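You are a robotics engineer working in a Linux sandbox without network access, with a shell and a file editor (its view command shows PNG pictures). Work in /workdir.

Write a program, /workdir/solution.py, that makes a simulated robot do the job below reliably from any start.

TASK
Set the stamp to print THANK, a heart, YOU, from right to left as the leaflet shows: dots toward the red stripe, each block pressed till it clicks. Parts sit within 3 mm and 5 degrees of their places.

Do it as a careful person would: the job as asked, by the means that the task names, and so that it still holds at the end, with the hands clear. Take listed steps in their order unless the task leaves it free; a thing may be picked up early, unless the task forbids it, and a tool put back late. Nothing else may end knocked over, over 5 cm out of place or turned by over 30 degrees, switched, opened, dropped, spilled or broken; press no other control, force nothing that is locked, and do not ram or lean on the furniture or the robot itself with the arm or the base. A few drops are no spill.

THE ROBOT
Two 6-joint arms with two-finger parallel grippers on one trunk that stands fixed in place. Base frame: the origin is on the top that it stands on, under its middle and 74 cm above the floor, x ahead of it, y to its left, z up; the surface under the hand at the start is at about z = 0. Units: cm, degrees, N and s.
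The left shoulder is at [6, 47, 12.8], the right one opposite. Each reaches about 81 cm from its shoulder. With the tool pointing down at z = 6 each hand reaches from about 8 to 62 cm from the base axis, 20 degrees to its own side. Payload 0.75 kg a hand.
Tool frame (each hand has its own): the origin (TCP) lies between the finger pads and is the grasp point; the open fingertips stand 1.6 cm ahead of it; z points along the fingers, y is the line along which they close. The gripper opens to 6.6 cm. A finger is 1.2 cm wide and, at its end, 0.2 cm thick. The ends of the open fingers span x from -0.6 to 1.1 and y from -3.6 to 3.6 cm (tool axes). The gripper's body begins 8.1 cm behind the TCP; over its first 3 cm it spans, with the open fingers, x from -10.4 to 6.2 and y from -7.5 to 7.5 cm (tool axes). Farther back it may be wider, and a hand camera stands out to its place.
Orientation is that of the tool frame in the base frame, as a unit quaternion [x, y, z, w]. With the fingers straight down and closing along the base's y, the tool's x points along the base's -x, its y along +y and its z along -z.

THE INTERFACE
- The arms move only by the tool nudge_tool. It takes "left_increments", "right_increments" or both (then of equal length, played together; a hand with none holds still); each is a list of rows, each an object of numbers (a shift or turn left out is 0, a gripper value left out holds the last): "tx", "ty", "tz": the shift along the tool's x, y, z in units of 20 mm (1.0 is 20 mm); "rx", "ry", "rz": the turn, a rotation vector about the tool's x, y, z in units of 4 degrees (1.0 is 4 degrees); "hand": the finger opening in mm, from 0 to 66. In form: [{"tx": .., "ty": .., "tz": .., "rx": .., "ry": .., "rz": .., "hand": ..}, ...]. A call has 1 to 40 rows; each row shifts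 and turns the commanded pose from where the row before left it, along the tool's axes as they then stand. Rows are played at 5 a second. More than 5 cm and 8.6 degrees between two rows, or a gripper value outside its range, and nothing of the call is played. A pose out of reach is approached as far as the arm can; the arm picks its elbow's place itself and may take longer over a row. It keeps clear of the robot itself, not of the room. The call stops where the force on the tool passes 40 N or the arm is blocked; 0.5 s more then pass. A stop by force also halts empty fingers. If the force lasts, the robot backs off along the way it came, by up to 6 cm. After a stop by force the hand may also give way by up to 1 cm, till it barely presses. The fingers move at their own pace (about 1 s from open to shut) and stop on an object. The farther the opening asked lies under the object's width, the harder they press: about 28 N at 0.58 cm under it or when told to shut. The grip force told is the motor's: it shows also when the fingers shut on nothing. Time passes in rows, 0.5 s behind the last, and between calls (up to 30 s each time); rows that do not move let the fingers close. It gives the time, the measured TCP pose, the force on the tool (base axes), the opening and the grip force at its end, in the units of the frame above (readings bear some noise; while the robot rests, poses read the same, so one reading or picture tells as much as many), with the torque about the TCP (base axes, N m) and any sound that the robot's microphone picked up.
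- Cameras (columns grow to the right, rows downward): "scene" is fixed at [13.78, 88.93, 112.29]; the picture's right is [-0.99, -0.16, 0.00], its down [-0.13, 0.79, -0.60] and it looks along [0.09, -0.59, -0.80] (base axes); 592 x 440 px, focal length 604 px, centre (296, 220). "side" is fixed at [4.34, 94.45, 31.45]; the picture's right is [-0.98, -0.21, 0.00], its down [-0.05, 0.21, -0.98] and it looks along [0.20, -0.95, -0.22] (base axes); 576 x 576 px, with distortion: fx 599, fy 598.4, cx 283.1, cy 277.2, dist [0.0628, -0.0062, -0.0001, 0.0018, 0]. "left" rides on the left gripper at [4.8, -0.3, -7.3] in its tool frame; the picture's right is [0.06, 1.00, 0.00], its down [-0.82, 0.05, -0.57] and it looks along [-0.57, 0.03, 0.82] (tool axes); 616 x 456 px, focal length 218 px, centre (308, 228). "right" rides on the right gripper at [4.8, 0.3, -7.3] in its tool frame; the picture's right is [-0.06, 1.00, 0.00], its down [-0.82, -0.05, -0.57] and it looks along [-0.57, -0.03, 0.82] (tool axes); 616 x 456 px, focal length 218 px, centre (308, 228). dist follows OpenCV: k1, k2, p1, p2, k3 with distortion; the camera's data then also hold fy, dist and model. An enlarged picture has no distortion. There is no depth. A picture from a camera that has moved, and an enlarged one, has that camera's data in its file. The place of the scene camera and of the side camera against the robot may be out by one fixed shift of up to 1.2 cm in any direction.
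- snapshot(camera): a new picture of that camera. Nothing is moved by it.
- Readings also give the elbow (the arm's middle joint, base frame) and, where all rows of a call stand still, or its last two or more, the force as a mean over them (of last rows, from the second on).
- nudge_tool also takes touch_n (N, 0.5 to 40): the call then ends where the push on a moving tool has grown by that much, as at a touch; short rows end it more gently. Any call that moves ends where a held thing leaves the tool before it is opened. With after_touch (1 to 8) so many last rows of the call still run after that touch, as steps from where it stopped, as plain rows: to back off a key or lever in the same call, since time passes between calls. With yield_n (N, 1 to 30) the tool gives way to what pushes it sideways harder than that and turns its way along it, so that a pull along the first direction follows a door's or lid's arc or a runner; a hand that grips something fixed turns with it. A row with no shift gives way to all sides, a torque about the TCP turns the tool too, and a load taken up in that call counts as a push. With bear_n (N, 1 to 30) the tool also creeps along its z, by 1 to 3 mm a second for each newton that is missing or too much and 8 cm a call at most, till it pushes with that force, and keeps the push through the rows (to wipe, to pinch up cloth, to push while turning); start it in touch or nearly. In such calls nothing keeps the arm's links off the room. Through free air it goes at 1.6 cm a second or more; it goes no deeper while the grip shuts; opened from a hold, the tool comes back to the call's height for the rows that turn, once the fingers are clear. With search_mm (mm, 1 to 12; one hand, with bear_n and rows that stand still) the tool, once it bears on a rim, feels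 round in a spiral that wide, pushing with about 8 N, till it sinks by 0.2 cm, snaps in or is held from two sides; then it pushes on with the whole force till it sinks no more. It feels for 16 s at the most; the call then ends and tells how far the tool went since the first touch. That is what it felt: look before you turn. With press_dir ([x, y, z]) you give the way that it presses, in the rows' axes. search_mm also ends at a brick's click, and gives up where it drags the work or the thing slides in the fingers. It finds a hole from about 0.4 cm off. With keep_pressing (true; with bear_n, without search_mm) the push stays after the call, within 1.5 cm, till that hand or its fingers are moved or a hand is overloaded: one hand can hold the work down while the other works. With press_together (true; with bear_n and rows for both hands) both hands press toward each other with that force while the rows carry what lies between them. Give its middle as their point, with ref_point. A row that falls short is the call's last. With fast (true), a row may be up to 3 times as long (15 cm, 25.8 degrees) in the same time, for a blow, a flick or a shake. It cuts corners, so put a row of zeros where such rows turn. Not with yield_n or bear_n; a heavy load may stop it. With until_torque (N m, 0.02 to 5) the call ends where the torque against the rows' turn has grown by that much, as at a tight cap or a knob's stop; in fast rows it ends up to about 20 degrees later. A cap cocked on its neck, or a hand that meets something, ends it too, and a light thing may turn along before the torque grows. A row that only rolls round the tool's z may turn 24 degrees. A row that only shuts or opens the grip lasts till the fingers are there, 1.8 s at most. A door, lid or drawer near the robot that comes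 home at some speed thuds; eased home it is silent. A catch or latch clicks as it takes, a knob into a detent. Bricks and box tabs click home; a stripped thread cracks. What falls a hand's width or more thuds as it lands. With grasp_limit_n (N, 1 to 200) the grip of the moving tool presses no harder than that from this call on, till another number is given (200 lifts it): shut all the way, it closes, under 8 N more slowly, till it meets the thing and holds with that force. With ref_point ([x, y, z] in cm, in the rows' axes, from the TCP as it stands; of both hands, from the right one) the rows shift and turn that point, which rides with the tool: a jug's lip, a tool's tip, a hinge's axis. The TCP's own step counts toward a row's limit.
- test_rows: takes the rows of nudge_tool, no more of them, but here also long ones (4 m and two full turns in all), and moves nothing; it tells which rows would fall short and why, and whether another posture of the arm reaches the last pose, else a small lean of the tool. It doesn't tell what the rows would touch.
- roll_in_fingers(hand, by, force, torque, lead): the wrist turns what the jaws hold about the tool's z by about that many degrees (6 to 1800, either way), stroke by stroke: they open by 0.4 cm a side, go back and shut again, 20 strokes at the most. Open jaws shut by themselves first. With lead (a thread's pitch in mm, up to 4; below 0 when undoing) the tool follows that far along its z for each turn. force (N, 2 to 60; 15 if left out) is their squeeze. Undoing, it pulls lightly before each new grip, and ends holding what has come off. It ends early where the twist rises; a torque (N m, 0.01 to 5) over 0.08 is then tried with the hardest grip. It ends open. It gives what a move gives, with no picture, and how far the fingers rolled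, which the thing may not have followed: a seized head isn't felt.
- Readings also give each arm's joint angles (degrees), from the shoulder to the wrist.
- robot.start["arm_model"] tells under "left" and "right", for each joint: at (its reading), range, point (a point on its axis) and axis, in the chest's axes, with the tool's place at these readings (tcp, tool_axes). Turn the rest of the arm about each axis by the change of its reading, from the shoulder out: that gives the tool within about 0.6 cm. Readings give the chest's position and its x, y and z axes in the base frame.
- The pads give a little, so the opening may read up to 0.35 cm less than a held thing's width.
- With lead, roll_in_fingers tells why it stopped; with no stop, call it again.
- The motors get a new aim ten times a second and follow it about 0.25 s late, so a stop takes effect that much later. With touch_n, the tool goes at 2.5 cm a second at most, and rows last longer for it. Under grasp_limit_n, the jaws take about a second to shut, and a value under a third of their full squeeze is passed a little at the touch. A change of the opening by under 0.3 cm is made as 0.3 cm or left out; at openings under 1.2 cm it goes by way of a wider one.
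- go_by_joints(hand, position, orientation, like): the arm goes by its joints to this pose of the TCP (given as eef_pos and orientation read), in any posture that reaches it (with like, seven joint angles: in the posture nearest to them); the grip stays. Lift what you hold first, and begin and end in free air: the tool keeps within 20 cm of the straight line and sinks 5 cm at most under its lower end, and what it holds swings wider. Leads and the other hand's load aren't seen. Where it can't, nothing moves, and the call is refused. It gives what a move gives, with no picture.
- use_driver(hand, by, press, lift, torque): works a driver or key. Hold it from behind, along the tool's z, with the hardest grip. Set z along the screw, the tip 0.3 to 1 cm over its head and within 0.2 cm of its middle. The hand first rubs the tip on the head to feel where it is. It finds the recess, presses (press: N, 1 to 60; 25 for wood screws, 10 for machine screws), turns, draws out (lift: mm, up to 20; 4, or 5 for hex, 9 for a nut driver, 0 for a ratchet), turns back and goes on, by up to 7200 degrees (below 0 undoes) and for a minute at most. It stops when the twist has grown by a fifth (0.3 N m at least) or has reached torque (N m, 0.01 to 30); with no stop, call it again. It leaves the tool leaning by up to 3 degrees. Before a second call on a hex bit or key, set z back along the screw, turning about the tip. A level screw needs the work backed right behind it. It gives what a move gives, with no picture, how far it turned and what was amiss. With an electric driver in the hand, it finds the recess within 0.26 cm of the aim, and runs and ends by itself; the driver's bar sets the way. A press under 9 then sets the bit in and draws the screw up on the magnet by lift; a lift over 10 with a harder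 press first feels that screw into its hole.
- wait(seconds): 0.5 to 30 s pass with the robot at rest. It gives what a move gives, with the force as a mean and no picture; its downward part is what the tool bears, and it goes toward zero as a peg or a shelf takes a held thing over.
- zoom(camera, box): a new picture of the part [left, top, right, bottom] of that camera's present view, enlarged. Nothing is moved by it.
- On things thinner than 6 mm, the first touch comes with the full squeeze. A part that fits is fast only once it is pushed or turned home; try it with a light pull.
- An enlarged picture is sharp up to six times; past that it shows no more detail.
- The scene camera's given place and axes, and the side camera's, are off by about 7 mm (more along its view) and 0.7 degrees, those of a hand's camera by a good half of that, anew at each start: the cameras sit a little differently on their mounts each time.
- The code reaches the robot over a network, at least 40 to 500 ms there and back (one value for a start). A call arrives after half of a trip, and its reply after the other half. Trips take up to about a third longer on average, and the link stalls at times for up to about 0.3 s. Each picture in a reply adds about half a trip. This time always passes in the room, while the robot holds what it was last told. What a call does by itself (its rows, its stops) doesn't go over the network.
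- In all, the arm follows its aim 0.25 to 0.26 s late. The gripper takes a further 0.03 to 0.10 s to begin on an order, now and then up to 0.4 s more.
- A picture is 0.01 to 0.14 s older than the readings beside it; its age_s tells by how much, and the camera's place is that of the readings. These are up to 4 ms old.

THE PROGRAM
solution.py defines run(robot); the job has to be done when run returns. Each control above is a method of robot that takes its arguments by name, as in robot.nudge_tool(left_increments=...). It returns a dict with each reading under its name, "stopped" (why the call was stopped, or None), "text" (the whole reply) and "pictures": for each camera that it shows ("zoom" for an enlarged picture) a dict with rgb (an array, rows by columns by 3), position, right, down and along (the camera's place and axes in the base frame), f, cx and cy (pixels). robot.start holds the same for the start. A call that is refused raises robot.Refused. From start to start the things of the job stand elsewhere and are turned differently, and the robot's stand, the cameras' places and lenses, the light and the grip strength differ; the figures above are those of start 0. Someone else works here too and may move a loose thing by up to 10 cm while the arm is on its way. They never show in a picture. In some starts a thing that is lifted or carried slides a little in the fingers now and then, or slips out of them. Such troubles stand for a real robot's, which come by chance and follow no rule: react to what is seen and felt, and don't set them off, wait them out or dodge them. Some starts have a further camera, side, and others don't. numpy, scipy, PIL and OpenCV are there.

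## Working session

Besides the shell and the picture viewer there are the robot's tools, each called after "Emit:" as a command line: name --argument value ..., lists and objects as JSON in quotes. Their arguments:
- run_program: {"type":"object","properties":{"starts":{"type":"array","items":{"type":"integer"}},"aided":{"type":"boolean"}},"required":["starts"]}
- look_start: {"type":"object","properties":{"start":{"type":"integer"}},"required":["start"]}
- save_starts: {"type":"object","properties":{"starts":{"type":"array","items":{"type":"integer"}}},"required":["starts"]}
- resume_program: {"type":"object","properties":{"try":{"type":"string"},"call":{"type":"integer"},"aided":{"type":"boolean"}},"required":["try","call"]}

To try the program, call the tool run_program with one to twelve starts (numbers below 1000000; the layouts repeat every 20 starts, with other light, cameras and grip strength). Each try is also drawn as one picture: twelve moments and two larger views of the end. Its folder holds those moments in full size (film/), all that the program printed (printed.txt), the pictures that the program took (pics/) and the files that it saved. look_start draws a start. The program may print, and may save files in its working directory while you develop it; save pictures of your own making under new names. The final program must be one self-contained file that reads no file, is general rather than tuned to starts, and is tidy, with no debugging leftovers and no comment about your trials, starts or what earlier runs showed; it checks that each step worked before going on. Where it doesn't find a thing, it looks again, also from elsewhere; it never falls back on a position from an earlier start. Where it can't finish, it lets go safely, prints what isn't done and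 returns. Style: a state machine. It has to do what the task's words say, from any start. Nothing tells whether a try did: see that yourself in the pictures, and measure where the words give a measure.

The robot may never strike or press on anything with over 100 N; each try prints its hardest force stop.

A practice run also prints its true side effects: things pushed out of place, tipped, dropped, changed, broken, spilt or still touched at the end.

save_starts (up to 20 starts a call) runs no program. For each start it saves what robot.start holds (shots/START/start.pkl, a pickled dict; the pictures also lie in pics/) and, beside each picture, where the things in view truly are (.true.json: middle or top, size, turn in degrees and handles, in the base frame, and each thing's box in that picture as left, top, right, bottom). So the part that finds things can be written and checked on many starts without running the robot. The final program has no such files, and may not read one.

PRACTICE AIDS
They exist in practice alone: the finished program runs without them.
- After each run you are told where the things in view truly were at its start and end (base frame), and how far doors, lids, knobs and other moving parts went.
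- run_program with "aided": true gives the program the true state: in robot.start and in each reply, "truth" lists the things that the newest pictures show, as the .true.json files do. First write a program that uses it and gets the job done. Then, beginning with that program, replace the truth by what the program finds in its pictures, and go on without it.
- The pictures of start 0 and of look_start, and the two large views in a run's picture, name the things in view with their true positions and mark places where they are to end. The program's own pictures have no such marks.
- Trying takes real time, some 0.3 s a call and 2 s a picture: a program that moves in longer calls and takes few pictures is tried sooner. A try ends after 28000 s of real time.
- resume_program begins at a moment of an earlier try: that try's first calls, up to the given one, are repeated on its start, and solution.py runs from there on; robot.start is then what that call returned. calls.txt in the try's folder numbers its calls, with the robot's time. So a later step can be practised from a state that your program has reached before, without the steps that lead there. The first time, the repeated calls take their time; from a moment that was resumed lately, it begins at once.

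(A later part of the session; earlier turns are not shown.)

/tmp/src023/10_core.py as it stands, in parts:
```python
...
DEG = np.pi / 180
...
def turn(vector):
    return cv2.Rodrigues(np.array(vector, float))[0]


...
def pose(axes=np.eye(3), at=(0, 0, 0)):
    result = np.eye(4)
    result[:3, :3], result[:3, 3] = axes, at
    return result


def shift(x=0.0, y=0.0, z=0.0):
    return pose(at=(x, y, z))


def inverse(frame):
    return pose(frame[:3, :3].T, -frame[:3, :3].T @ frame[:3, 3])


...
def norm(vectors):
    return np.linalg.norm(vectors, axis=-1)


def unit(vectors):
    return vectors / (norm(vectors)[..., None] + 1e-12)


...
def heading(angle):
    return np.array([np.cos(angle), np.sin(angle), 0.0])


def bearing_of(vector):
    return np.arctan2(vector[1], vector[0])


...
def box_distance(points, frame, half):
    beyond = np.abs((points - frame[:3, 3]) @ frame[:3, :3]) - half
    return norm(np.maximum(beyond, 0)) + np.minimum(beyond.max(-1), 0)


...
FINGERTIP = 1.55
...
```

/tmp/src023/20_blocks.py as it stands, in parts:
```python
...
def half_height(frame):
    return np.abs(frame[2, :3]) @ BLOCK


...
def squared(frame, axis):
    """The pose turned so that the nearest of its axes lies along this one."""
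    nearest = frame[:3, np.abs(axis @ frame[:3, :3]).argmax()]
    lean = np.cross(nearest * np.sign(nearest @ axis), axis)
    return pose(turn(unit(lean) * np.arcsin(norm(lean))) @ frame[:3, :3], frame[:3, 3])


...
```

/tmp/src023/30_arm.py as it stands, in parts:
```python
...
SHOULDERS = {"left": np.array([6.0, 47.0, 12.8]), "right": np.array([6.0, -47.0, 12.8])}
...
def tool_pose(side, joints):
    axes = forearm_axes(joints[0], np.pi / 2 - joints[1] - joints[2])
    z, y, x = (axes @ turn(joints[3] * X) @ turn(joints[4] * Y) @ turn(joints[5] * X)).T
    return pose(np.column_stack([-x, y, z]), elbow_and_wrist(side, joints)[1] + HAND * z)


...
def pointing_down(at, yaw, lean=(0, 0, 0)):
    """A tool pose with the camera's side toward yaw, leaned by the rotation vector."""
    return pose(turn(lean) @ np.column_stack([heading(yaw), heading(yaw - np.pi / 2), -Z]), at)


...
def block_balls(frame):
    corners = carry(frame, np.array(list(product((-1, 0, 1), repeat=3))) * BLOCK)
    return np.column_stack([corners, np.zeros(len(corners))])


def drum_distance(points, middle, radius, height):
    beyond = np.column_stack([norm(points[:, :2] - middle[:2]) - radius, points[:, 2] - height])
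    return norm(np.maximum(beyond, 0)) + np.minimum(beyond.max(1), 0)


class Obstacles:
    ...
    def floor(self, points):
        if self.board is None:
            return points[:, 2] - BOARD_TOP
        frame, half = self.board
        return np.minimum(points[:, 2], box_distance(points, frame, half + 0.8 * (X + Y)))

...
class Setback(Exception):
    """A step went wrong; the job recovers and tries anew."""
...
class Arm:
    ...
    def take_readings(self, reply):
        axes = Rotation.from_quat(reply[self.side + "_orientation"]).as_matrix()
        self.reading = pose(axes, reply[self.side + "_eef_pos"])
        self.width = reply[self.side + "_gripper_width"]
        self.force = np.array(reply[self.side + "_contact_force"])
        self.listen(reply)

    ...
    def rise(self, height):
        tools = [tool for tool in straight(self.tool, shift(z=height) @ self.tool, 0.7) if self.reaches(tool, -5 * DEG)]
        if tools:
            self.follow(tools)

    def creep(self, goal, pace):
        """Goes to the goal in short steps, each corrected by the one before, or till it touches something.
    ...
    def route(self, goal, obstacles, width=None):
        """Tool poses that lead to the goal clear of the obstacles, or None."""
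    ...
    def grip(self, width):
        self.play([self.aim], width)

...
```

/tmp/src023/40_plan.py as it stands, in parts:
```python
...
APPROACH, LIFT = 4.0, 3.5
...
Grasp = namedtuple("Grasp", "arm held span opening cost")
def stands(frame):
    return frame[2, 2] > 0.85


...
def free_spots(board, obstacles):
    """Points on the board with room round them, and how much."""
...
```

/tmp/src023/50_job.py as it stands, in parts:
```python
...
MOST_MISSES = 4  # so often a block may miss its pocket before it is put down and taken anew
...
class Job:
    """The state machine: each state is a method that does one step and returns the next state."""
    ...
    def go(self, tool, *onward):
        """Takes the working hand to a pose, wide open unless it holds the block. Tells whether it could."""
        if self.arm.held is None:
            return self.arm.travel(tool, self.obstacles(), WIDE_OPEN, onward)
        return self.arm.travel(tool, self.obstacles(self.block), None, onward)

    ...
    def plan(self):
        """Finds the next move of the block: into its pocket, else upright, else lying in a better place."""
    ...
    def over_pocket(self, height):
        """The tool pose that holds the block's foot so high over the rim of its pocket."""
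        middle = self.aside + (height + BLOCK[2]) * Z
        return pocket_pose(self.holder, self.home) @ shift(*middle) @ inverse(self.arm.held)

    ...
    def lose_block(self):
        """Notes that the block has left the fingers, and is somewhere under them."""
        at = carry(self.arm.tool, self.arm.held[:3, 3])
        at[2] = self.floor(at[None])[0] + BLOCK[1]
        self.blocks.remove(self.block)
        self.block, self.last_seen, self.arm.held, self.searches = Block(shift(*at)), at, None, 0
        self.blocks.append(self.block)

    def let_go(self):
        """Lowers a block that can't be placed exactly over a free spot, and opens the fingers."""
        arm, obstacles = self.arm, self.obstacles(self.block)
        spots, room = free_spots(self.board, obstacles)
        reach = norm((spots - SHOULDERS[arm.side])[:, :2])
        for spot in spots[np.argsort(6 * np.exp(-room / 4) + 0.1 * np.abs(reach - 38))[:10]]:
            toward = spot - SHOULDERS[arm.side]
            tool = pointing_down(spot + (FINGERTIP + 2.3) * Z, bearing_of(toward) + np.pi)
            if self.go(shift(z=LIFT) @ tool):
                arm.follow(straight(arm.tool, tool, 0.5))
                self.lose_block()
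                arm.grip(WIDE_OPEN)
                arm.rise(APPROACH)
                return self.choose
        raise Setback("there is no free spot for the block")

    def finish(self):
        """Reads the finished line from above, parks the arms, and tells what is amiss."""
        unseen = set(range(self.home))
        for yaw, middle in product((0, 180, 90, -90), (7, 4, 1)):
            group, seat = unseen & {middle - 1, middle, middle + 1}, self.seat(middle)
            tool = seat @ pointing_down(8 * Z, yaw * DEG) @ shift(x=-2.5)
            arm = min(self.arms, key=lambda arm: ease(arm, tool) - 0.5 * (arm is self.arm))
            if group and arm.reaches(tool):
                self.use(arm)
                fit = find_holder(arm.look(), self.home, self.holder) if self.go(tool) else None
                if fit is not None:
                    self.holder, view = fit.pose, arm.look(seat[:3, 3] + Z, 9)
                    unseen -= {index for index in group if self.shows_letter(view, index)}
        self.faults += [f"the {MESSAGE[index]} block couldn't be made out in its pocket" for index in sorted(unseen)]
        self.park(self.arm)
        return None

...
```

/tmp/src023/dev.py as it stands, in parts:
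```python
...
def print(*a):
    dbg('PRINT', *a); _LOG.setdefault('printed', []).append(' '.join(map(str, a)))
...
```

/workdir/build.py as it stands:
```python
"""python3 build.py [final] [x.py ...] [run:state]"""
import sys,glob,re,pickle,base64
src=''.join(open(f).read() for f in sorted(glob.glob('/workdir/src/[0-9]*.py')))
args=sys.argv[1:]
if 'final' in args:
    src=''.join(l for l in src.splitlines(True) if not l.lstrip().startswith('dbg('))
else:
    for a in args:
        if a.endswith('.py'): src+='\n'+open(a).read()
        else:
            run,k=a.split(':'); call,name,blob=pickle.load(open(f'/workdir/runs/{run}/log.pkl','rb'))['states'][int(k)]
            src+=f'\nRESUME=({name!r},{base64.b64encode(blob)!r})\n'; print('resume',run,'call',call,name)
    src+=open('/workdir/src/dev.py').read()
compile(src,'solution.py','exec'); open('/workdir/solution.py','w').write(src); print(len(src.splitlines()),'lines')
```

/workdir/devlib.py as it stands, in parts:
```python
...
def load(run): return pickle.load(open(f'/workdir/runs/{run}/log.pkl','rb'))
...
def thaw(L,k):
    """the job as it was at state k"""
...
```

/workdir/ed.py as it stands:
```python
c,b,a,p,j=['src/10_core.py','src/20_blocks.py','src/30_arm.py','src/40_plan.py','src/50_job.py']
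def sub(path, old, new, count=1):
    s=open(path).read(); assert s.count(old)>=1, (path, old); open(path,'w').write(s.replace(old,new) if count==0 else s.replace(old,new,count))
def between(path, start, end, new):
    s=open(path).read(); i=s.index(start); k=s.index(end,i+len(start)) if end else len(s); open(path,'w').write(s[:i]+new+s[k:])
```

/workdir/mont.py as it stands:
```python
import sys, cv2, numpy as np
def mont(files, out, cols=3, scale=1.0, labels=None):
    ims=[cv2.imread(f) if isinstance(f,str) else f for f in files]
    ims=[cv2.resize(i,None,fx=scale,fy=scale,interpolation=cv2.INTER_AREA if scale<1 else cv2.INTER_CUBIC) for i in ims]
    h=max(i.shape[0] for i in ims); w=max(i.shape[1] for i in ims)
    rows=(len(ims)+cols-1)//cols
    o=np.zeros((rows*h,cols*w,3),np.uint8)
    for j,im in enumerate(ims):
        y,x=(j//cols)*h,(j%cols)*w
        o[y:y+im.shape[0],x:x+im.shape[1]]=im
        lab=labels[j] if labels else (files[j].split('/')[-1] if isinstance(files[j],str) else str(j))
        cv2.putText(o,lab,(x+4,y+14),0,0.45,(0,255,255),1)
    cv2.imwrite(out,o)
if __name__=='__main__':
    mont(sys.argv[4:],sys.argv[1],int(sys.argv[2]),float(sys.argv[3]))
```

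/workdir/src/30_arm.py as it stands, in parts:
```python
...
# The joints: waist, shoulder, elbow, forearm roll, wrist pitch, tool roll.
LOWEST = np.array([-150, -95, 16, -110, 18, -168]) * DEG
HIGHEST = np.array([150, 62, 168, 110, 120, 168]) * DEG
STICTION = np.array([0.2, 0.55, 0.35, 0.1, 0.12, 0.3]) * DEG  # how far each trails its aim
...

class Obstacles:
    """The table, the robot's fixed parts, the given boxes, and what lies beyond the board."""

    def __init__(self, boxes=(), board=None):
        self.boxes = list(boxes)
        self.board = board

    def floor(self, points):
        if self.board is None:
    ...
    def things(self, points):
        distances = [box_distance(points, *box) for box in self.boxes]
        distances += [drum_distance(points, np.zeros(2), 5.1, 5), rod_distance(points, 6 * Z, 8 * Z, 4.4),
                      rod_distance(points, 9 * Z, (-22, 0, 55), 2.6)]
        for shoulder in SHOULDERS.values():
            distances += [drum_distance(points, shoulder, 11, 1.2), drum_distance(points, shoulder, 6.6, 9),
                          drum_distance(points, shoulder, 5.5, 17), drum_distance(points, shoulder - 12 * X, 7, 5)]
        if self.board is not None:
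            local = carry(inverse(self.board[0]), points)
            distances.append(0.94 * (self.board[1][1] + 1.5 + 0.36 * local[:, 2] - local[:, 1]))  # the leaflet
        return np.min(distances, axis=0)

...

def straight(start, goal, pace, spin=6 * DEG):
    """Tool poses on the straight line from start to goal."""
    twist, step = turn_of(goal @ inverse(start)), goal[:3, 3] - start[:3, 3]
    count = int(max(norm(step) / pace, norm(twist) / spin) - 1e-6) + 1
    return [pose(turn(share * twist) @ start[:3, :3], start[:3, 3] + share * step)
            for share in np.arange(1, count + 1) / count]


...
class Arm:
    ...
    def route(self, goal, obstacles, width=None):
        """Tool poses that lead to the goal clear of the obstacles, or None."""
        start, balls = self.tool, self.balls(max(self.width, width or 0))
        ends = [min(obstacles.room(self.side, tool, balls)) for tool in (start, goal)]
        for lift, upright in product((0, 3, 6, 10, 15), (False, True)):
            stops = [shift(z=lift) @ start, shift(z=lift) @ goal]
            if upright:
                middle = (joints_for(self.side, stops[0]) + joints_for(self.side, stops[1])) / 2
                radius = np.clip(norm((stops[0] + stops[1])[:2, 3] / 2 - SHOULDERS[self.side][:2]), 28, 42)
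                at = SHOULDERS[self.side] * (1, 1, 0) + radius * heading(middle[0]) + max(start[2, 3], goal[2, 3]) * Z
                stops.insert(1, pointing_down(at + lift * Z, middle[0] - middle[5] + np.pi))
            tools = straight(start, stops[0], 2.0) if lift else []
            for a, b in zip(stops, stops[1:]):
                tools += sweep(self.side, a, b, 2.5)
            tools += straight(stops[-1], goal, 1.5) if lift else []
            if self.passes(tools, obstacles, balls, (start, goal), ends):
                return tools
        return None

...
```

```bash
cd /workdir && python3 - <<'E'
from ed import *
sub(a,'''LOWEST = np.array([-150,''','''LOWEST = np.array([-160,''')
sub(a,'''HIGHEST = np.array([150,''','''HIGHEST = np.array([160,''')
sub(a,'''class Obstacles:''','''def base_distance(points, shoulder):
    """How far the points are from an arm's base: its eight-sided plate, its tower and its tail."""
    foot = shift(*shoulder[:2])
    plate = [box_distance(points, foot @ pose(turn(yaw * Z)), (10.3, 10.3, 1.1)) for yaw in (0, np.pi / 4)]
    tail = [box_distance(points, foot @ shift(x=-10), half) for half in ((10, 6.2, 1.1), (10, 4.2, 6.5))]
    tower = [drum_distance(points, shoulder, 6.6, 9), drum_distance(points, shoulder, 5.5, 17)]
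    return np.min([np.maximum(*plate)] + tail + tower, axis=0)


class Obstacles:''')
between(a,'''        for shoulder in SHOULDERS.values():
            distances +=''','''        if self.board is not None:
            local''','''        distances += [base_distance(points, shoulder) for shoulder in SHOULDERS.values()]
''')
sub(a,'''def straight(start, goal, pace''','''def raised(side, tool, lift, slant):
    """The tool pose lifted, and brought nearer to an easy reach by up to slant times the lift."""
    out = (tool[:3, 3] - SHOULDERS[side]) * (X + Y)
    return shift(*lift * Z + np.clip(35 - norm(out), -slant * lift, slant * lift) * unit(out)) @ tool


def straight(start, goal, pace''')
sub(a,'''        for lift, upright in product((0, 3, 6, 10, 15), (False, True)):
            stops = [shift(z=lift) @ start, shift(z=lift) @ goal]
''','''        rises = [(lift, 0) for lift in (0, 3, 6, 10, 15)] + list(product((3, 6, 10), (1, 2.5)))
        for (lift, slant), upright in product(rises, (False, True)):
            stops = [raised(self.side, tool, lift, slant) for tool in (start, goal)]
''')
between(j,'''    def let_go(self):''','''    def finish(self):''','''    def let_go(self):
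        """Lets go of a block that can't be placed exactly: just over a free spot, else where it was taken."""
        arm, obstacles = self.arm, self.obstacles(self.block)
        spots, room = free_spots(self.board, obstacles)
        reach = norm((spots - SHOULDERS[arm.side])[:, :2])
        tools = [pointing_down(spot + (FINGERTIP + 2.3) * Z, bearing_of(spot - SHOULDERS[arm.side]) + np.pi)
                 for spot in spots[np.argsort(6 * np.exp(-room / 4) + 0.1 * np.abs(reach - 38))[:10]]]
        taken_at = self.block.pose @ inverse(self.grasp.held)
        for tool in tools + [shift(z=0.3) @ taken_at]:
            if self.go(shift(z=LIFT) @ tool):
                arm.creep(tool, 0.5)
                arm.barred.append(taken_at)
                self.lose_block()
                arm.grip(self.grasp.opening)
                arm.rise(APPROACH)
                return self.choose
        raise Setback("there is no free spot for the block")

''')
E
cat > t46.py <<'E'
"""planner-only Monte Carlo: a block is shifted by 0 or 5-10 cm; is there a grasp, a way in and a way out?"""
import sys,os,glob
SRC=sys.argv[1]
import pickle, numpy as np, cv2
from devlib import *
for _f in sorted(glob.glob(SRC+'/[0-9]*.py')): exec(compile(open(_f).read(),_f,'exec'))
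import devlib; devlib.Job,devlib.Arm,devlib.Block,devlib.Grasp=Job,Arm,Block,Grasp
import multiprocessing as mp, time
def octa(p):
    return min(max(box_distance(p,shift(*s[:2])@pose(turn(y*Z)),np.array([10.2,10.2,1.])).min() for y in (0,np.pi/4)) for s in SHOULDERS.values())
def do(arg):
    run,seed=arg; L=load(run); rng=np.random.default_rng(seed); out=[]
    k=[i for i,s in enumerate(L['states']) if s[1]=='plan'][0]
    for it in range(N):
        job=thaw(L,k); job.holder_lost=False; job.chance=rng
        cand=[b for b in job.blocks if b.letter not in 'ELV'] if all(b.letter for b in job.blocks) else [b for b in job.blocks if b.letter not in ('E','L','V')]
        b=cand[rng.integers(len(cand))]
        for _ in range(99):
            f=shift(*rng.uniform(5,10)*heading(rng.uniform(0,7)))@pose(turn(rng.normal()*.3*Z)@squared(b.pose,Z)[:3,:3],b.at)
            pts=block_balls(f)[:,:3]; fl=job.floor(pts)
            f[2,3]=fl.max()+half_height(f); pts=block_balls(f)[:,:3]
            near=min(norm((f[:3,3]-s)[:2]) for s in SHOULDERS.values())
            if HARD and not (near<20 or near>52 or norm(f[:2,3])<11): continue
            if np.ptp(fl)==0 and fl.max()<1 and min(box_distance(pts,*x).min() for x in job.obstacles(b).boxes)>.3 and octa(pts)>.2 and norm(pts[:,:2]).min()>5.4 and not (abs(abs(f[1,3])-47)<8 and f[0,3]<6): break
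        else: continue
        b.pose=f; job.block=b; res='nograsp'; t0=time.time()
        for arm in job.arms: arm.barred=[]; arm.held=None; arm.offsets=arm.offsets*0
        for tries in range(25):
            try: st=job.plan()
            except Setback: break
            if job.block is not b: res='other'; break
            arm,held,span,opening,_=job.grasp; tool=f@inverse(held)
            arm.held=None; arm.width=6.6; arm.reading=pointing_down(SHOULDERS[arm.side]*(1,.9,0)+(26,0,24),np.pi)
            if arm.route(tool@shift(z=-APPROACH),job.obstacles(),6.6) is None: arm.barred.append(tool); res='noway in'; continue
            arm.held=held; arm.width=span; arm.reading=shift(z=LIFT)@tool
            goal=job.over_pocket(3.6) if job.goal is None else shift(z=LIFT)@job.goal@inverse(held)
            ok=arm.route(goal,job.obstacles(b)) is not None
            if not ok:
                ok=any(arm.route(pointing_down(SHOULDERS[arm.side]*(1,1,0)+38*heading(-np.sign(SHOULDERS[arm.side][1])*a*DEG)+8.1*Z,-np.sign(SHOULDERS[arm.side][1])*a*DEG+np.pi),job.obstacles(b)) is not None for a in (30,50))
                res='out2' if ok else 'STUCK'
            else: res='ok'
            break
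        out.append((res,run[4:],b.letter,f[:3,3].round(1),round(near,1),round(bearing_of(f[:3,2])/DEG),stands(f),tries,round(time.time()-t0,1)))
    return out
if __name__=='__main__':
    N=int(sys.argv[2]); HARD=len(sys.argv)>3
    runs=[r.split('/')[-1] for r in sorted(glob.glob('runs/018_*')+glob.glob('runs/020_*'))][:20]
    with mp.Pool(os.cpu_count()) as p: R=sum(p.map(do,[(r,i) for i,r in enumerate(runs)],1),[])
    import collections; print(collections.Counter(r[0] for r in R), 'max t',max(r[-1] for r in R))
    for r in [r for r in R if r[0] not in ('ok','out2')][:30]: print(*r)
E
nproc; time OMP_NUM_THREADS=1 python3 t46.py /tmp/src023 25 hard;  time OMP_NUM_THREADS=1 python3 t46.py src 25 hard
```

```text
2
Counter({'ok': 232, 'STUCK': 4, 'out2': 3, 'nograsp': 1}) max t 5.7
STUCK start78 U [ 7.4 -5.1  0.9] 41.9 -83 False 0 1.2
nograsp start79 U [ 2.2 -7.9  0.9] 39.3 101 False 0 2.4
STUCK start82 N [ 5.7 28.4  0.9] 18.6 44 False 0 0.8
STUCK start83 N [-0.6  7.7  0.9] 39.8 24 False 0 1.5
STUCK start83 N [-0.6  7.9  0.9] 39.6 37 False 0 1.0
Counter({'ok': 241}) max t 7.7
real	2m56.405s
user	5m41.491s
sys	0m0.410s

real	3m34.706s
user	6m48.468s
sys	0m0.222s
```

```bash
cd /workdir && python3 t43.py | tail -6 | head -2; python3 - <<'E'
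import pickle,base64,sys
sys.argv=['x']
from devlib import *
L=load('024_start104'); ks=[i for i,s in enumerate(L['states']) if s[1]=='plan' and thaw(L,i).home==6]
blob=L['states'][ks[0]][2]
open('x6.py','w').write(f'''
def _stuck(self):
    arm = self.arm = self.arms[1]; self.holder_lost = False
    arm.take_readings(self.robot.snapshot(camera="right")); arm.aim = tool_pose(arm.side, arm.motors + arm.lag); arm.ways = np.zeros(6)
    other = self.arms[0]; other.take_readings(self.robot.snapshot(camera="left")); other.aim = tool_pose(other.side, other.motors + other.lag)
    self.block = min(self.blocks, key=lambda b: norm(b.at - (8.4, -31.5, .9)))
    arm.held = inverse(arm.tool) @ shift(z=3.5) @ self.block.pose; arm.held[:3, 3] = (0.2, 0, 1.4)
    self.grasp = Grasp(arm, arm.held, 2.4, 4.4, 1); self.goal = None; self.misses = MOST_MISSES
    return self.carry_on
Job.stuck = _stuck
RESUME = ('stuck', {base64.b64encode(blob)!r})
''')
E
python3 build.py x6.py; sed -n 960,967p runs/023_start104/calls.txt
```

```text
back 8 (np.float64(10.801082044382502), np.float64(-0.6896643117254229)) [ 82. -38. 140.   0.  78. -18.]
True
2072 lines
960 1582.3 s nudge_tool
961 1583.4 s nudge_tool
962 1584.8 s nudge_tool
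963 1586.1 s nudge_tool
964 1588.0 s nudge_tool
965 1588.2 s zoom
966 1589.5 s zoom
967 1591.0 s zoom
```

Emit:
resume_program --try "023_start104" --call 965

```text
start 104: the program ran to its end; ended at 1589 s after 1 calls; force stops 0; side effects: type y is still touched; picture: runs/026_start104/film.png
truly, at the start (base frame, cm): letter a block middle [29.9, 31.0, 1.7], turned -163.0 degrees; heart type block middle [24.6, 15.6, 1.7], turned -111.0 degrees; letter k block middle [15.5, 32.8, 1.7], turned 94.0 degrees; letter n block middle [15.0, 15.3, 2.3], turned -90.0 degrees; letter h block middle [22.5, -19.3, 2.3], turned -90.0 degrees; letter o block middle [22.5, -24.5, 2.3], turned -90.0 degrees; letter t block middle [27.3, -27.0, 1.7], turned 92.0 degrees; letter u block middle [7.9, -13.0, 0.9], turned 137.0 degrees; letter y block middle [8.4, -31.5, 0.9], turned -107.0 degrees; blue project board middle [26.5, -2.0, 0.4], turned -90.0 degrees; stamp leaflet middle [57.8, 2.8, 13.3], turned -89.0 degrees; letter e block middle [22.5, 20.5, 2.3], turned -90.0 degrees; letter v block middle [15.0, -24.5, 2.3], turned -90.0 degrees; brown type holder middle [18.0, -2.0, 1.9], turned -90.0 degrees; letter l block middle [15.0, 20.5, 2.3], turned -90.0 degrees
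truly, at the end (base frame, cm): letter a block middle [17.9, -6.1, 3.5], turned -90.0 degrees; heart type block middle [18.0, 0.5, 3.5], turned -90.0 degrees; letter k block middle [18.0, -1.7, 3.5], turned -90.0 degrees; letter n block middle [18.0, -3.9, 3.5], turned -90.0 degrees; letter h block middle [17.9, -8.3, 3.5], turned -90.0 degrees; letter o block middle [22.5, -24.5, 2.3], turned -90.0 degrees; letter t block middle [17.9, -10.5, 3.5], turned -90.0 degrees; letter u block middle [7.9, -13.0, 0.9], turned 137.0 degrees; letter y block middle [8.2, -31.6, 4.3], turned -43.0 degrees; letter v block middle [15.0, -24.5, 2.3], turned -90.0 degrees; brown type holder middle [18.0, -1.7, 1.9], turned -90.0 degrees; letter e block middle [22.5, 20.5, 2.3], turned -90.0 degrees; blue project board middle [26.5, -2.0, 0.4], turned -90.0 degrees; letter l block middle [15.0, 20.5, 2.3], turned -90.0 degrees
CRASH m.ways = np.zeros(6)
    ~~~~~~~~~~~~~~~~~^^^^^^^^^^^^^^^^^^^^^^^^^^^^^^^^^^^^^
  File "solution.py", line 889, in take_readings
    axes = Rotation.from_quat(reply[self.side + "_orientation"]).as_matrix()
                              ~~~~~^^^^^^^^^^^^^^^^^^^^^^^^^^^^
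KeyError: 'right_orientation'

real 1 cpu 0 views 0
```

```bash
cd /workdir && cat x6.py && ls runs | tail -5 && wc -l src/*.py
```

```text
def _stuck(self):
    arm = self.arm = self.arms[1]; self.holder_lost = False
    arm.take_readings(self.robot.snapshot(camera="right")); arm.aim = tool_pose(arm.side, arm.motors + arm.lag); arm.ways = np.zeros(6)
    other = self.arms[0]; other.take_readings(self.robot.snapshot(camera="left")); other.aim = tool_pose(other.side, other.motors + other.lag)
    self.block = min(self.blocks, key=lambda b: norm(b.at - (8.4, -31.5, .9)))
    arm.held = inverse(arm.tool) @ shift(z=3.5) @ self.block.pose; arm.held[:3, 3] = (0.2, 0, 1.4)
    self.grasp = Grasp(arm, arm.held, 2.4, 4.4, 1); self.goal = None; self.misses = MOST_MISSES
    return self.carry_on
Job.stuck = _stuck
RESUME = ('stuck', b'gASVvxQAAAAAAAB9lCiMAWSUfZQojAZob2xkZXKUjBZudW1weS5fY29yZS5tdWx0aWFycmF5lIwMX3JlY29uc3RydWN0lJOUjAVudW1weZSMB25kYXJyYXmUk5RLAIWUQwFilIeUUpQoSwFLBEsEhpRoB4wFZHR5cGWUk5SMAmY4lImIh5RSlChLA4wBPJROTk5K/////0r/////SwB0lGKJQ4Aeu0Xtr0B9P3jGQy/K/+8/hslrRa1xQr+sCWqz6JQxQIS49KXI/++/6ut+NeQ/fT/EbAAaAPBVv2Qp60HGB/q/JWUKXf/eVb/2e+/AxMFCP+0xs8n9/+8/F0s4Mn/GB0AAAAAAAAAAAAAAAAAAAAAAAAAAAAAAAAAAAAAAAADwP5R0lGKMBWJvYXJklGgGaAlLAIWUaAuHlFKUKEsBSwRLBIaUaBOJQ4AdfGZEa06FP44Mz4GO/+8/AAAAAAAAAADWxIv1YR06QI0Mz4GO/++/HXxmRGtOhT8AAAAAAAAAAMHM1SWvzf6/AAAAAAAAAAAAAAAAAAAAAP7//////+8/oJmZmZmZ2T8AAAAAAAAAAAAAAAAAAAAAAAAAAAAAAAAAAAAAAADwP5R0lGJoBmgJSwCFlGgLh5RSlChLAUsDhZRoE4lDGPn2FEpO10FAFBfMSZNVMECamZmZmZnZP5R0lGKGlIwLaG9sZGVyX2xvc3SUiYwEaG9tZZRLBowEZ29hbJROjAlsYXN0X3NlZW6UTowLdXNlZF9wbGFjZXOUXZSMC2VtcHR5X3Nwb3RzlF2UKGgGaAlLAIWUaAuHlFKUKEsBSwOFlGgTiUMYeKiIY7JxM0DJf2oHBrogQC6ps4cfexBAlHSUYmgGaAlLAIWUaAuHlFKUKEsBSwOFlGgTiUMYKve+sEOHMUBskSgOcq8aQNfZ4JWwmA5AlHSUYmgGaAlLAIWUaAuHlFKUKEsBSwOFlGgTiUMY0UsCrM3tMUCaReAcrdohwCymEyuxoRFAlHSUYmgGaAlLAIWUaAuHlFKUKEsBSwOFlGgTiUMYB9eFPPlWMUAQTK4Z94klwFbS6f4+8xFAlHSUYmgGaAlLAIWUaAuHlFKUKEsBSwOFlGgTiUMYQ82h5yKqIUDGYSOdmD1BwKCjV/tKHvY/lHSUYmWMBWFzaWRllGgGaAlLAIWUaAuHlFKUKEsBSwOFlGgTiUMYAAAAAAAAAAAAAAAAAAAAAAAAAAAAAAAAlHSUYowHc3VydmV5c5RLAYwFc3RlcHOUSwKMCHNldGJhY2tzlEsAjAhzZWFyY2hlc5RLAIwGbWlzc2VzlEsAjAd0cm91YmxllE6MBmZhdWx0c5RdlIwGY2hhbmNllIwUbnVtcHkucmFuZG9tLl9waWNrbGWUjBBfX2dlbmVyYXRvcl9jdG9ylJOUaFyMFF9fYml0X2dlbmVyYXRvcl9jdG9ylJOUjBNudW1weS5yYW5kb20uX3BjZzY0lIwFUENHNjSUk5SFlFKUfZQojA1iaXRfZ2VuZXJhdG9ylIwFUENHNjSUjAVzdGF0ZZR9lChoaYoQub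U7tKoaQvpJD+AZsitcSYwDaW5jlIoQqXN4RLwzgViCGvc629qNQXWMCmhhc191aW50MzKUSwCMCHVpbnRlZ2VylEsAdYwabnVtcHkucmFuZG9tLmJpdF9nZW5lcmF0b3KUjBtfX3B5eF91bnBpY2tsZV9TZWVkU2VxdWVuY2WUk5RobowMU2VlZFNlcXVlbmNllJOUSiKi6gNOh5RSlChLAEsAaAZoCUsAhZRoC4eUUpQoSwFLBIWUaBCMAnU0lImIh5RSlChLA2gUTk5OSv////9K/////0sAdJRiiUMQB+tA/jY6Nk+dALJOp3qayJR0lGJLBCl0lGKGlGKFlFKUdYwEYXJtc5RdlCh9lCiMBHNpZGWUjARsZWZ0lIwHb2Zmc2V0c5RoBmgJSwCFlGgLh5RSlChLAUsGhZRoE4lDMNnCQpQ/jma/mn6QgDCYWz9LNOpmqEpVP8Rp/PB6mJ8/EKfyZI5KoT+0odEeX+eTv5R0lGKMA2xhZ5RoBmgJSwCFlGgLh5RSlChLAUsGhZRoE4lDMAA8LMEuO1q/53n42cIKiL9bJXxn2d6CP5B6GtOG+4W/S8EgtahTir8AUt3MOstKv5R0lGKMBHdheXOUaAZoCUsAhZRoC4eUUpQoSwFLBoWUaBOJQzAAAAAAAAAAAAAAAAAAAPC/AAAAAAAA8L8AAAAAAAAAAAAAAAAAAPA/AAAAAAAAAACUdJRijARoZWxklE6MBmJhcnJlZJRdlIwHY2xpY2tlZJSIjAVicm93bpRoBIwGc2NhbGFylJOUaBCMAmY0lImIh5RSlChLA2gUTk5OSv////9K/////0sAdJRiQwT4VMI/lIaUUpSMB3JlYWRpbmeUaAZoCUsAhZRoC4eUUpQoSwFLBEsEhpRoE4lDgCNCDroffmM/VuBD3N797z+IsUVDHjiXv0jhehSuRzFAJtfFzov57z/d6FtCwtRqv/D9+1wRQKS/KVyPwvUo3L/36OBfdEikv+56JLnDGpe/ToEPcXv37797FK5H4XojQAAAAAAAAAAAAAAAAAAAAAAAAAAAAAAAAAAAAAAAAPA/lHSUYowFd2lkdGiUR0AaZmZmZmZmjAVmb3JjZZRoBmgJSwCFlGgLh5RSlChLAUsDhZRoE4lDGM3MzMzMzPw/zczMzMzMHsAzMzMzMzMDwJR0lGKMA2FpbZRoBmgJSwCFlGgLh5RSlChLAUsESwSGlGgTiUOAT95cvP29KT9TJjqVAv3vP7/VIee0qZu/jkc78MYFMUBrTprBqO/vPytgkBruJl+/7GlWS3MnsL+kH593iEzjv2YWJ6hOKbC/dgWP8lSYm78bniumrezvv0jJYJBIFiVAAAAAAAAAAAAAAAAAAAAAAAAAAAAAAAAAAAAAAAAA8D+UdJRijA1ub21pbmFsX21vdW50lGgGaAlLAIWUaAuHlFKUKEsBSwRLBIaUaBOJQ4AX/7SfxG+vP1h1GFk/JOq/E0YC2dZZ4r/EyzS+yBsTQDRVuy+J8O8/WcisgA8kqj8viz9y9XmhPyCUuNFW2tK/klmmhinZVj96QcnJI2Liv7ooU4hLMeo/gEJJcEajHcAAAAAAAAAAAAAAAAAAAAAAAAAAAAAAAAAAAAAAAADwP5R0lGKMBW1vdW50lGgGaAlLAIWUaAuHlFKUKEsBSwRLBIaUaBOJQ4BGgTzlncWvPxddwtDsC+q/wZOvhbl74r+cuC6PaRQTQFPwRj018O8/SHNJSdc0qj/kyrHbdPihPwC7emwBKcO/3uyjbVlPUD+OyqwUcoTivwoFJjcXGeo/dK8pZ5cHHsAAAAAAAAAAAAAAAAAAAAAAAAAAAAAAAAAAAAAAAADwP5R0lGKMC21vdW50X2RvdWJ0lEc/rrhR64UeuHV9lChohowFcmlnaHSUaIhoBmgJSwCFlGgLh5RSlChLAUsGhZRoE4lDMGnxnyOeLKg/0okBGPBXiD9UAUhLFLSJv0OsSGsLpLS/OOm4XZ+Ch7+YaZmxW21uv5R0lGJoj2gGaAlLAIWUaAuHlFKUKEsBSwaFlGgTiUMw3QHebWLahj/ZFTq8DmSDP1sIXThyr4m/aDnyNdfliL/Uxm6V7s1rP+Rd1Cvpn4o/lHSUYmiWaAZoCUsAhZRoC4eUUpQoSwFLBoWUaBOJQzAAAAAAAADwvwAAAAAAAPC/AAAAAAAA8D8AAAAAAADwPwAAAAAAAPA/AAAAAAAA8D+UdJRiaJ1OaJ5dlGigiGihaKNopkMEM/27P5SGlFKUaKtoBmgJSwCFlGgLh5RSlChLAUsESwSGlGgTiUOAFZmML833778vFCHRw7amP5B+tkpsWXe/7FG4HoUrP0BNvMZmoEmmP79r1PW5y+8/z0EqKwyjuj9I4XoUrudEwLjMHk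nBDYU/rRFc6PWLuj/txU5zZtPvvwAAAAAAgDhAAAAAAAAAAAAAAAAAAAAAAAAAAAAAAAAAAAAAAAAA8D+UdJRiaLJHQBpmZmZmZmZos2gGaAlLAIWUaAuHlFKUKEsBSwOFlGgTiUMYZmZmZmZmEEBmZmZmZmb2P83MzMzMzABAlHSUYmi6aAZoCUsAhZRoC4eUUpQoSwFLBEsEhpRoE4lDgGiOkQqv8++/p3vzF9P8qz/M8pwjUqtwv8kUehE3Kj9AU+y7OkOrqz9I7Rv6z8/vP6qKFSslB7g/iv8GJyXpRMA3n0AjC8uCP3uNLO9777c/C0yKrMTb77+9H4D0+6w4QAAAAAAAAAAAAAAAAAAAAAAAAAAAAAAAAAAAAAAAAPA/lHSUYmjBaAZoCUsAhZRoC4eUUpQoSwFLBEsEhpRoE4lDgHZxZ83Xta6/4j2AVa4n6r+ld2XWLFbiv8yD4ON4LxNA5lISTivx7z95YMIC8dWnvwgf54Z/f6O/ANYqZ4C2zj+d0x9a6jlyP9BZH5ZjYOK/bli2JW8y6j84ncvuhlkdwAAAAAAAAAAAAAAAAAAAAAAAAAAAAAAAAAAAAAAAAPA/lHSUYmjIaAZoCUsAhZRoC4eUUpQoSwFLBEsEhpRoE4lDgO/beh1VT62/5R8LoJkS6r/TecjyYHbivwBEU4bruRJAil76p3fy7z8Hy+NGf3emv0HW0Flm/aK/AOyjiBdd6D9pyXp3xBR0P7evWer2f+K/XQj6+CYc6j/cmKvzwFodwAAAAAAAAAAAAAAAAAAAAAAAAAAAAAAAAAAAAAAAAPA/lHSUYmjPRz+uuFHrhR64dWWMBGxlbnOUXZQoR0BrMAAAAAAAaAZoCUsAhZRoC4eUUpQoSwFLAoWUaBOJQxAAAAAAADhzQAAAAAAAcGxAlHSUYmgGaAlLAIWUaAuHlFKUKEsBSwKFlGgQjAJpOJSJiIeUUpQoSwNoFE5OTkr/////Sv////9LAHSUYolDEGgCAAAAAAAAyAEAAAAAAACUdJRih5RHQGswAAAAAABoBmgJSwCFlGgLh5RSlChLAUsChZRoE4lDEAAAAAAAOHNAAAAAAABwbECUdJRiaAZoCUsAhZRoC4eUUpQoSwFLAoWUahQBAACJQxBoAgAAAAAAAMgBAAAAAAAAlHSUYoeUZYwDYXJtlEsAjAZibG9ja3OUXZQofZQojARwb3NllGgGaAlLAIWUaAuHlFKUKEsBSwRLBIaUaBOJQ4BBkEYmjO5pP/GkJ371/+8/43y4iV8sYj0q437OAAYuQOqkJ371/++/IpBGJozuaT/htHi9qCBuPRWAE5mxczjAwANTKrkSbj3967NsSUVivf///////+8/NLnVYGlvAkAAAAAAAAAAAAAAAAAAAAAAAAAAAAAAAAAAAAAAAADwP5R0lGKMBmxldHRlcpSMAVaUjAllbmRfa25vd26UiIwIZXhhbWluZWSUiIwHaGFuZGxlZJRLAHV9lChqKgEAAGgGaAlLAIWUaAuHlFKUKEsBSwRLBIaUaBOJQ4BqFQqLODRqP4emZUX1/+8/nSe5pBAEGT2gpoLFw4U2QH6mZUX1/++/+BQKizg0aj9BP0sWfZZxvR7uT3VNQzjANqz37JmWcb0j5uHL+2MVvf7//////+8/+b5/ErwzAkAAAAAAAAAAAAAAAAAAAAAAAAAAAAAAAAAAAAAAAADwP5R0lGJqMQEAAIwBT5RqMwEAAIhqNAEAAIhqNQEAAEsAdX2UKGoqAQAAaAZoCUsAhZRoC4eUUpQoSwFLBEsEhpRoE4lDgIyqOEsvfJs/okTwbgz97z9tkZ8kzaZwvRmD3Y+J8TVAnUTwbgz977+hqjhLL3ybPy+z8Amps1Y9ReA21o2gNEB5Y8y5gHxYPbuFQM2FfnA9AQAAAAAA8D9SxzeCD70BQAAAAAAAAAAAAAAAAAAAAAAAAAAAAAAAAAAAAAAAAPA/lHSUYmoxAQAAjAFFlGozAQAAiGo0AQAAiGo1AQAASwB1fZQoaioBAABoBmgJSwCFlGgLh5RSlChLAUsESwSGlGgTiUOAId2CTa13bD1kDM7b+mfmv1sNC4m12OY/ZkavhH2OHkAbIMi0Lq9kPV8NC4m12Oa/ZQzO2/pn5r9XAlCp4hkqwAIAAAAAAPA/MOD6ePVZcT1XWQoujmJHvVl8SEUiC/A/AAAAAAAAAAAAAAAAAAAAAAAAAAAAAAAAAAAAAAAA8D+UdJRiajEBAACMAVWUajMBAACIajQBAACIajUBAABLAHV9lChqKgEAAGgGaAlLAIWUaAuHlFKUKEsBSwRLBIaUaBOJQ4BiEh1lN2NyPxUkVd7q/+8/L2F2LP/JcL0Eq6ZDstksQBQkVd7q/++/vhEdZTdjcj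/WPtfd6QRVPYRWrbAEhDRA0seGdgNNVT0ACUhETcNwPf///////+8/zU9N0RoSAkAAAAAAAAAAAAAAAAAAAAAAAAAAAAAAAAAAAAAAAADwP5R0lGJqMQEAAIwBTJRqMwEAAIhqNAEAAIhqNQEAAEsAdX2UKGoqAQAAaAZoCUsAhZRoC4eUUpQoSwFLBEsEhpRoE4lDgADjwkcnRWm977OGbd5Dxb+sYLVgKI7vPyF/wzzqlyBAtt8gM1p7aD2uYLVgKI7vPwC0hm3eQ8U/InUzHmGbP8D+///////vvzp+OknnWWw97KfBQ+zcZL12rMzWNwrwPwAAAAAAAAAAAAAAAAAAAAAAAAAAAAAAAAAAAAAAAPA/lHSUYmoxAQAATmozAQAAiGo0AQAAiGo1AQAASwF1ZYwFYmxvY2uUSwWMBWdyYXNwlChLAGgGaAlLAIWUaAuHlFKUKEsBSwRLBIaUaBOJQ4DV3P/////vv+qYUzByjIo8gBt33cv8ab0AYZmZmZnJPyKuKaU/v7889P//////7z9BQmYRADxwvAAAAAAAAAAAeaYsJJD7aT1bsZnThX1QutLc/////++/gliZmZmZ/T8AAAAAAAAAAAAAAAAAAAAAAAAAAAAAAAAAAAAAAADwP5R0lGJoo2gTQwgzMzMzMzMDQJSGlFKUaKNoE0MImpmZmZmZEUCUhpRSlGijaBNDCHRMYZjPZuw/lIaUUpR0lHUu')
024_start119
024_start121
024_start124
025_start101
026_start104
   341 src/10_core.py
   344 src/20_blocks.py
   445 src/30_arm.py
   100 src/40_plan.py
   747 src/50_job.py
    83 src/dev.py
  2060 total
```

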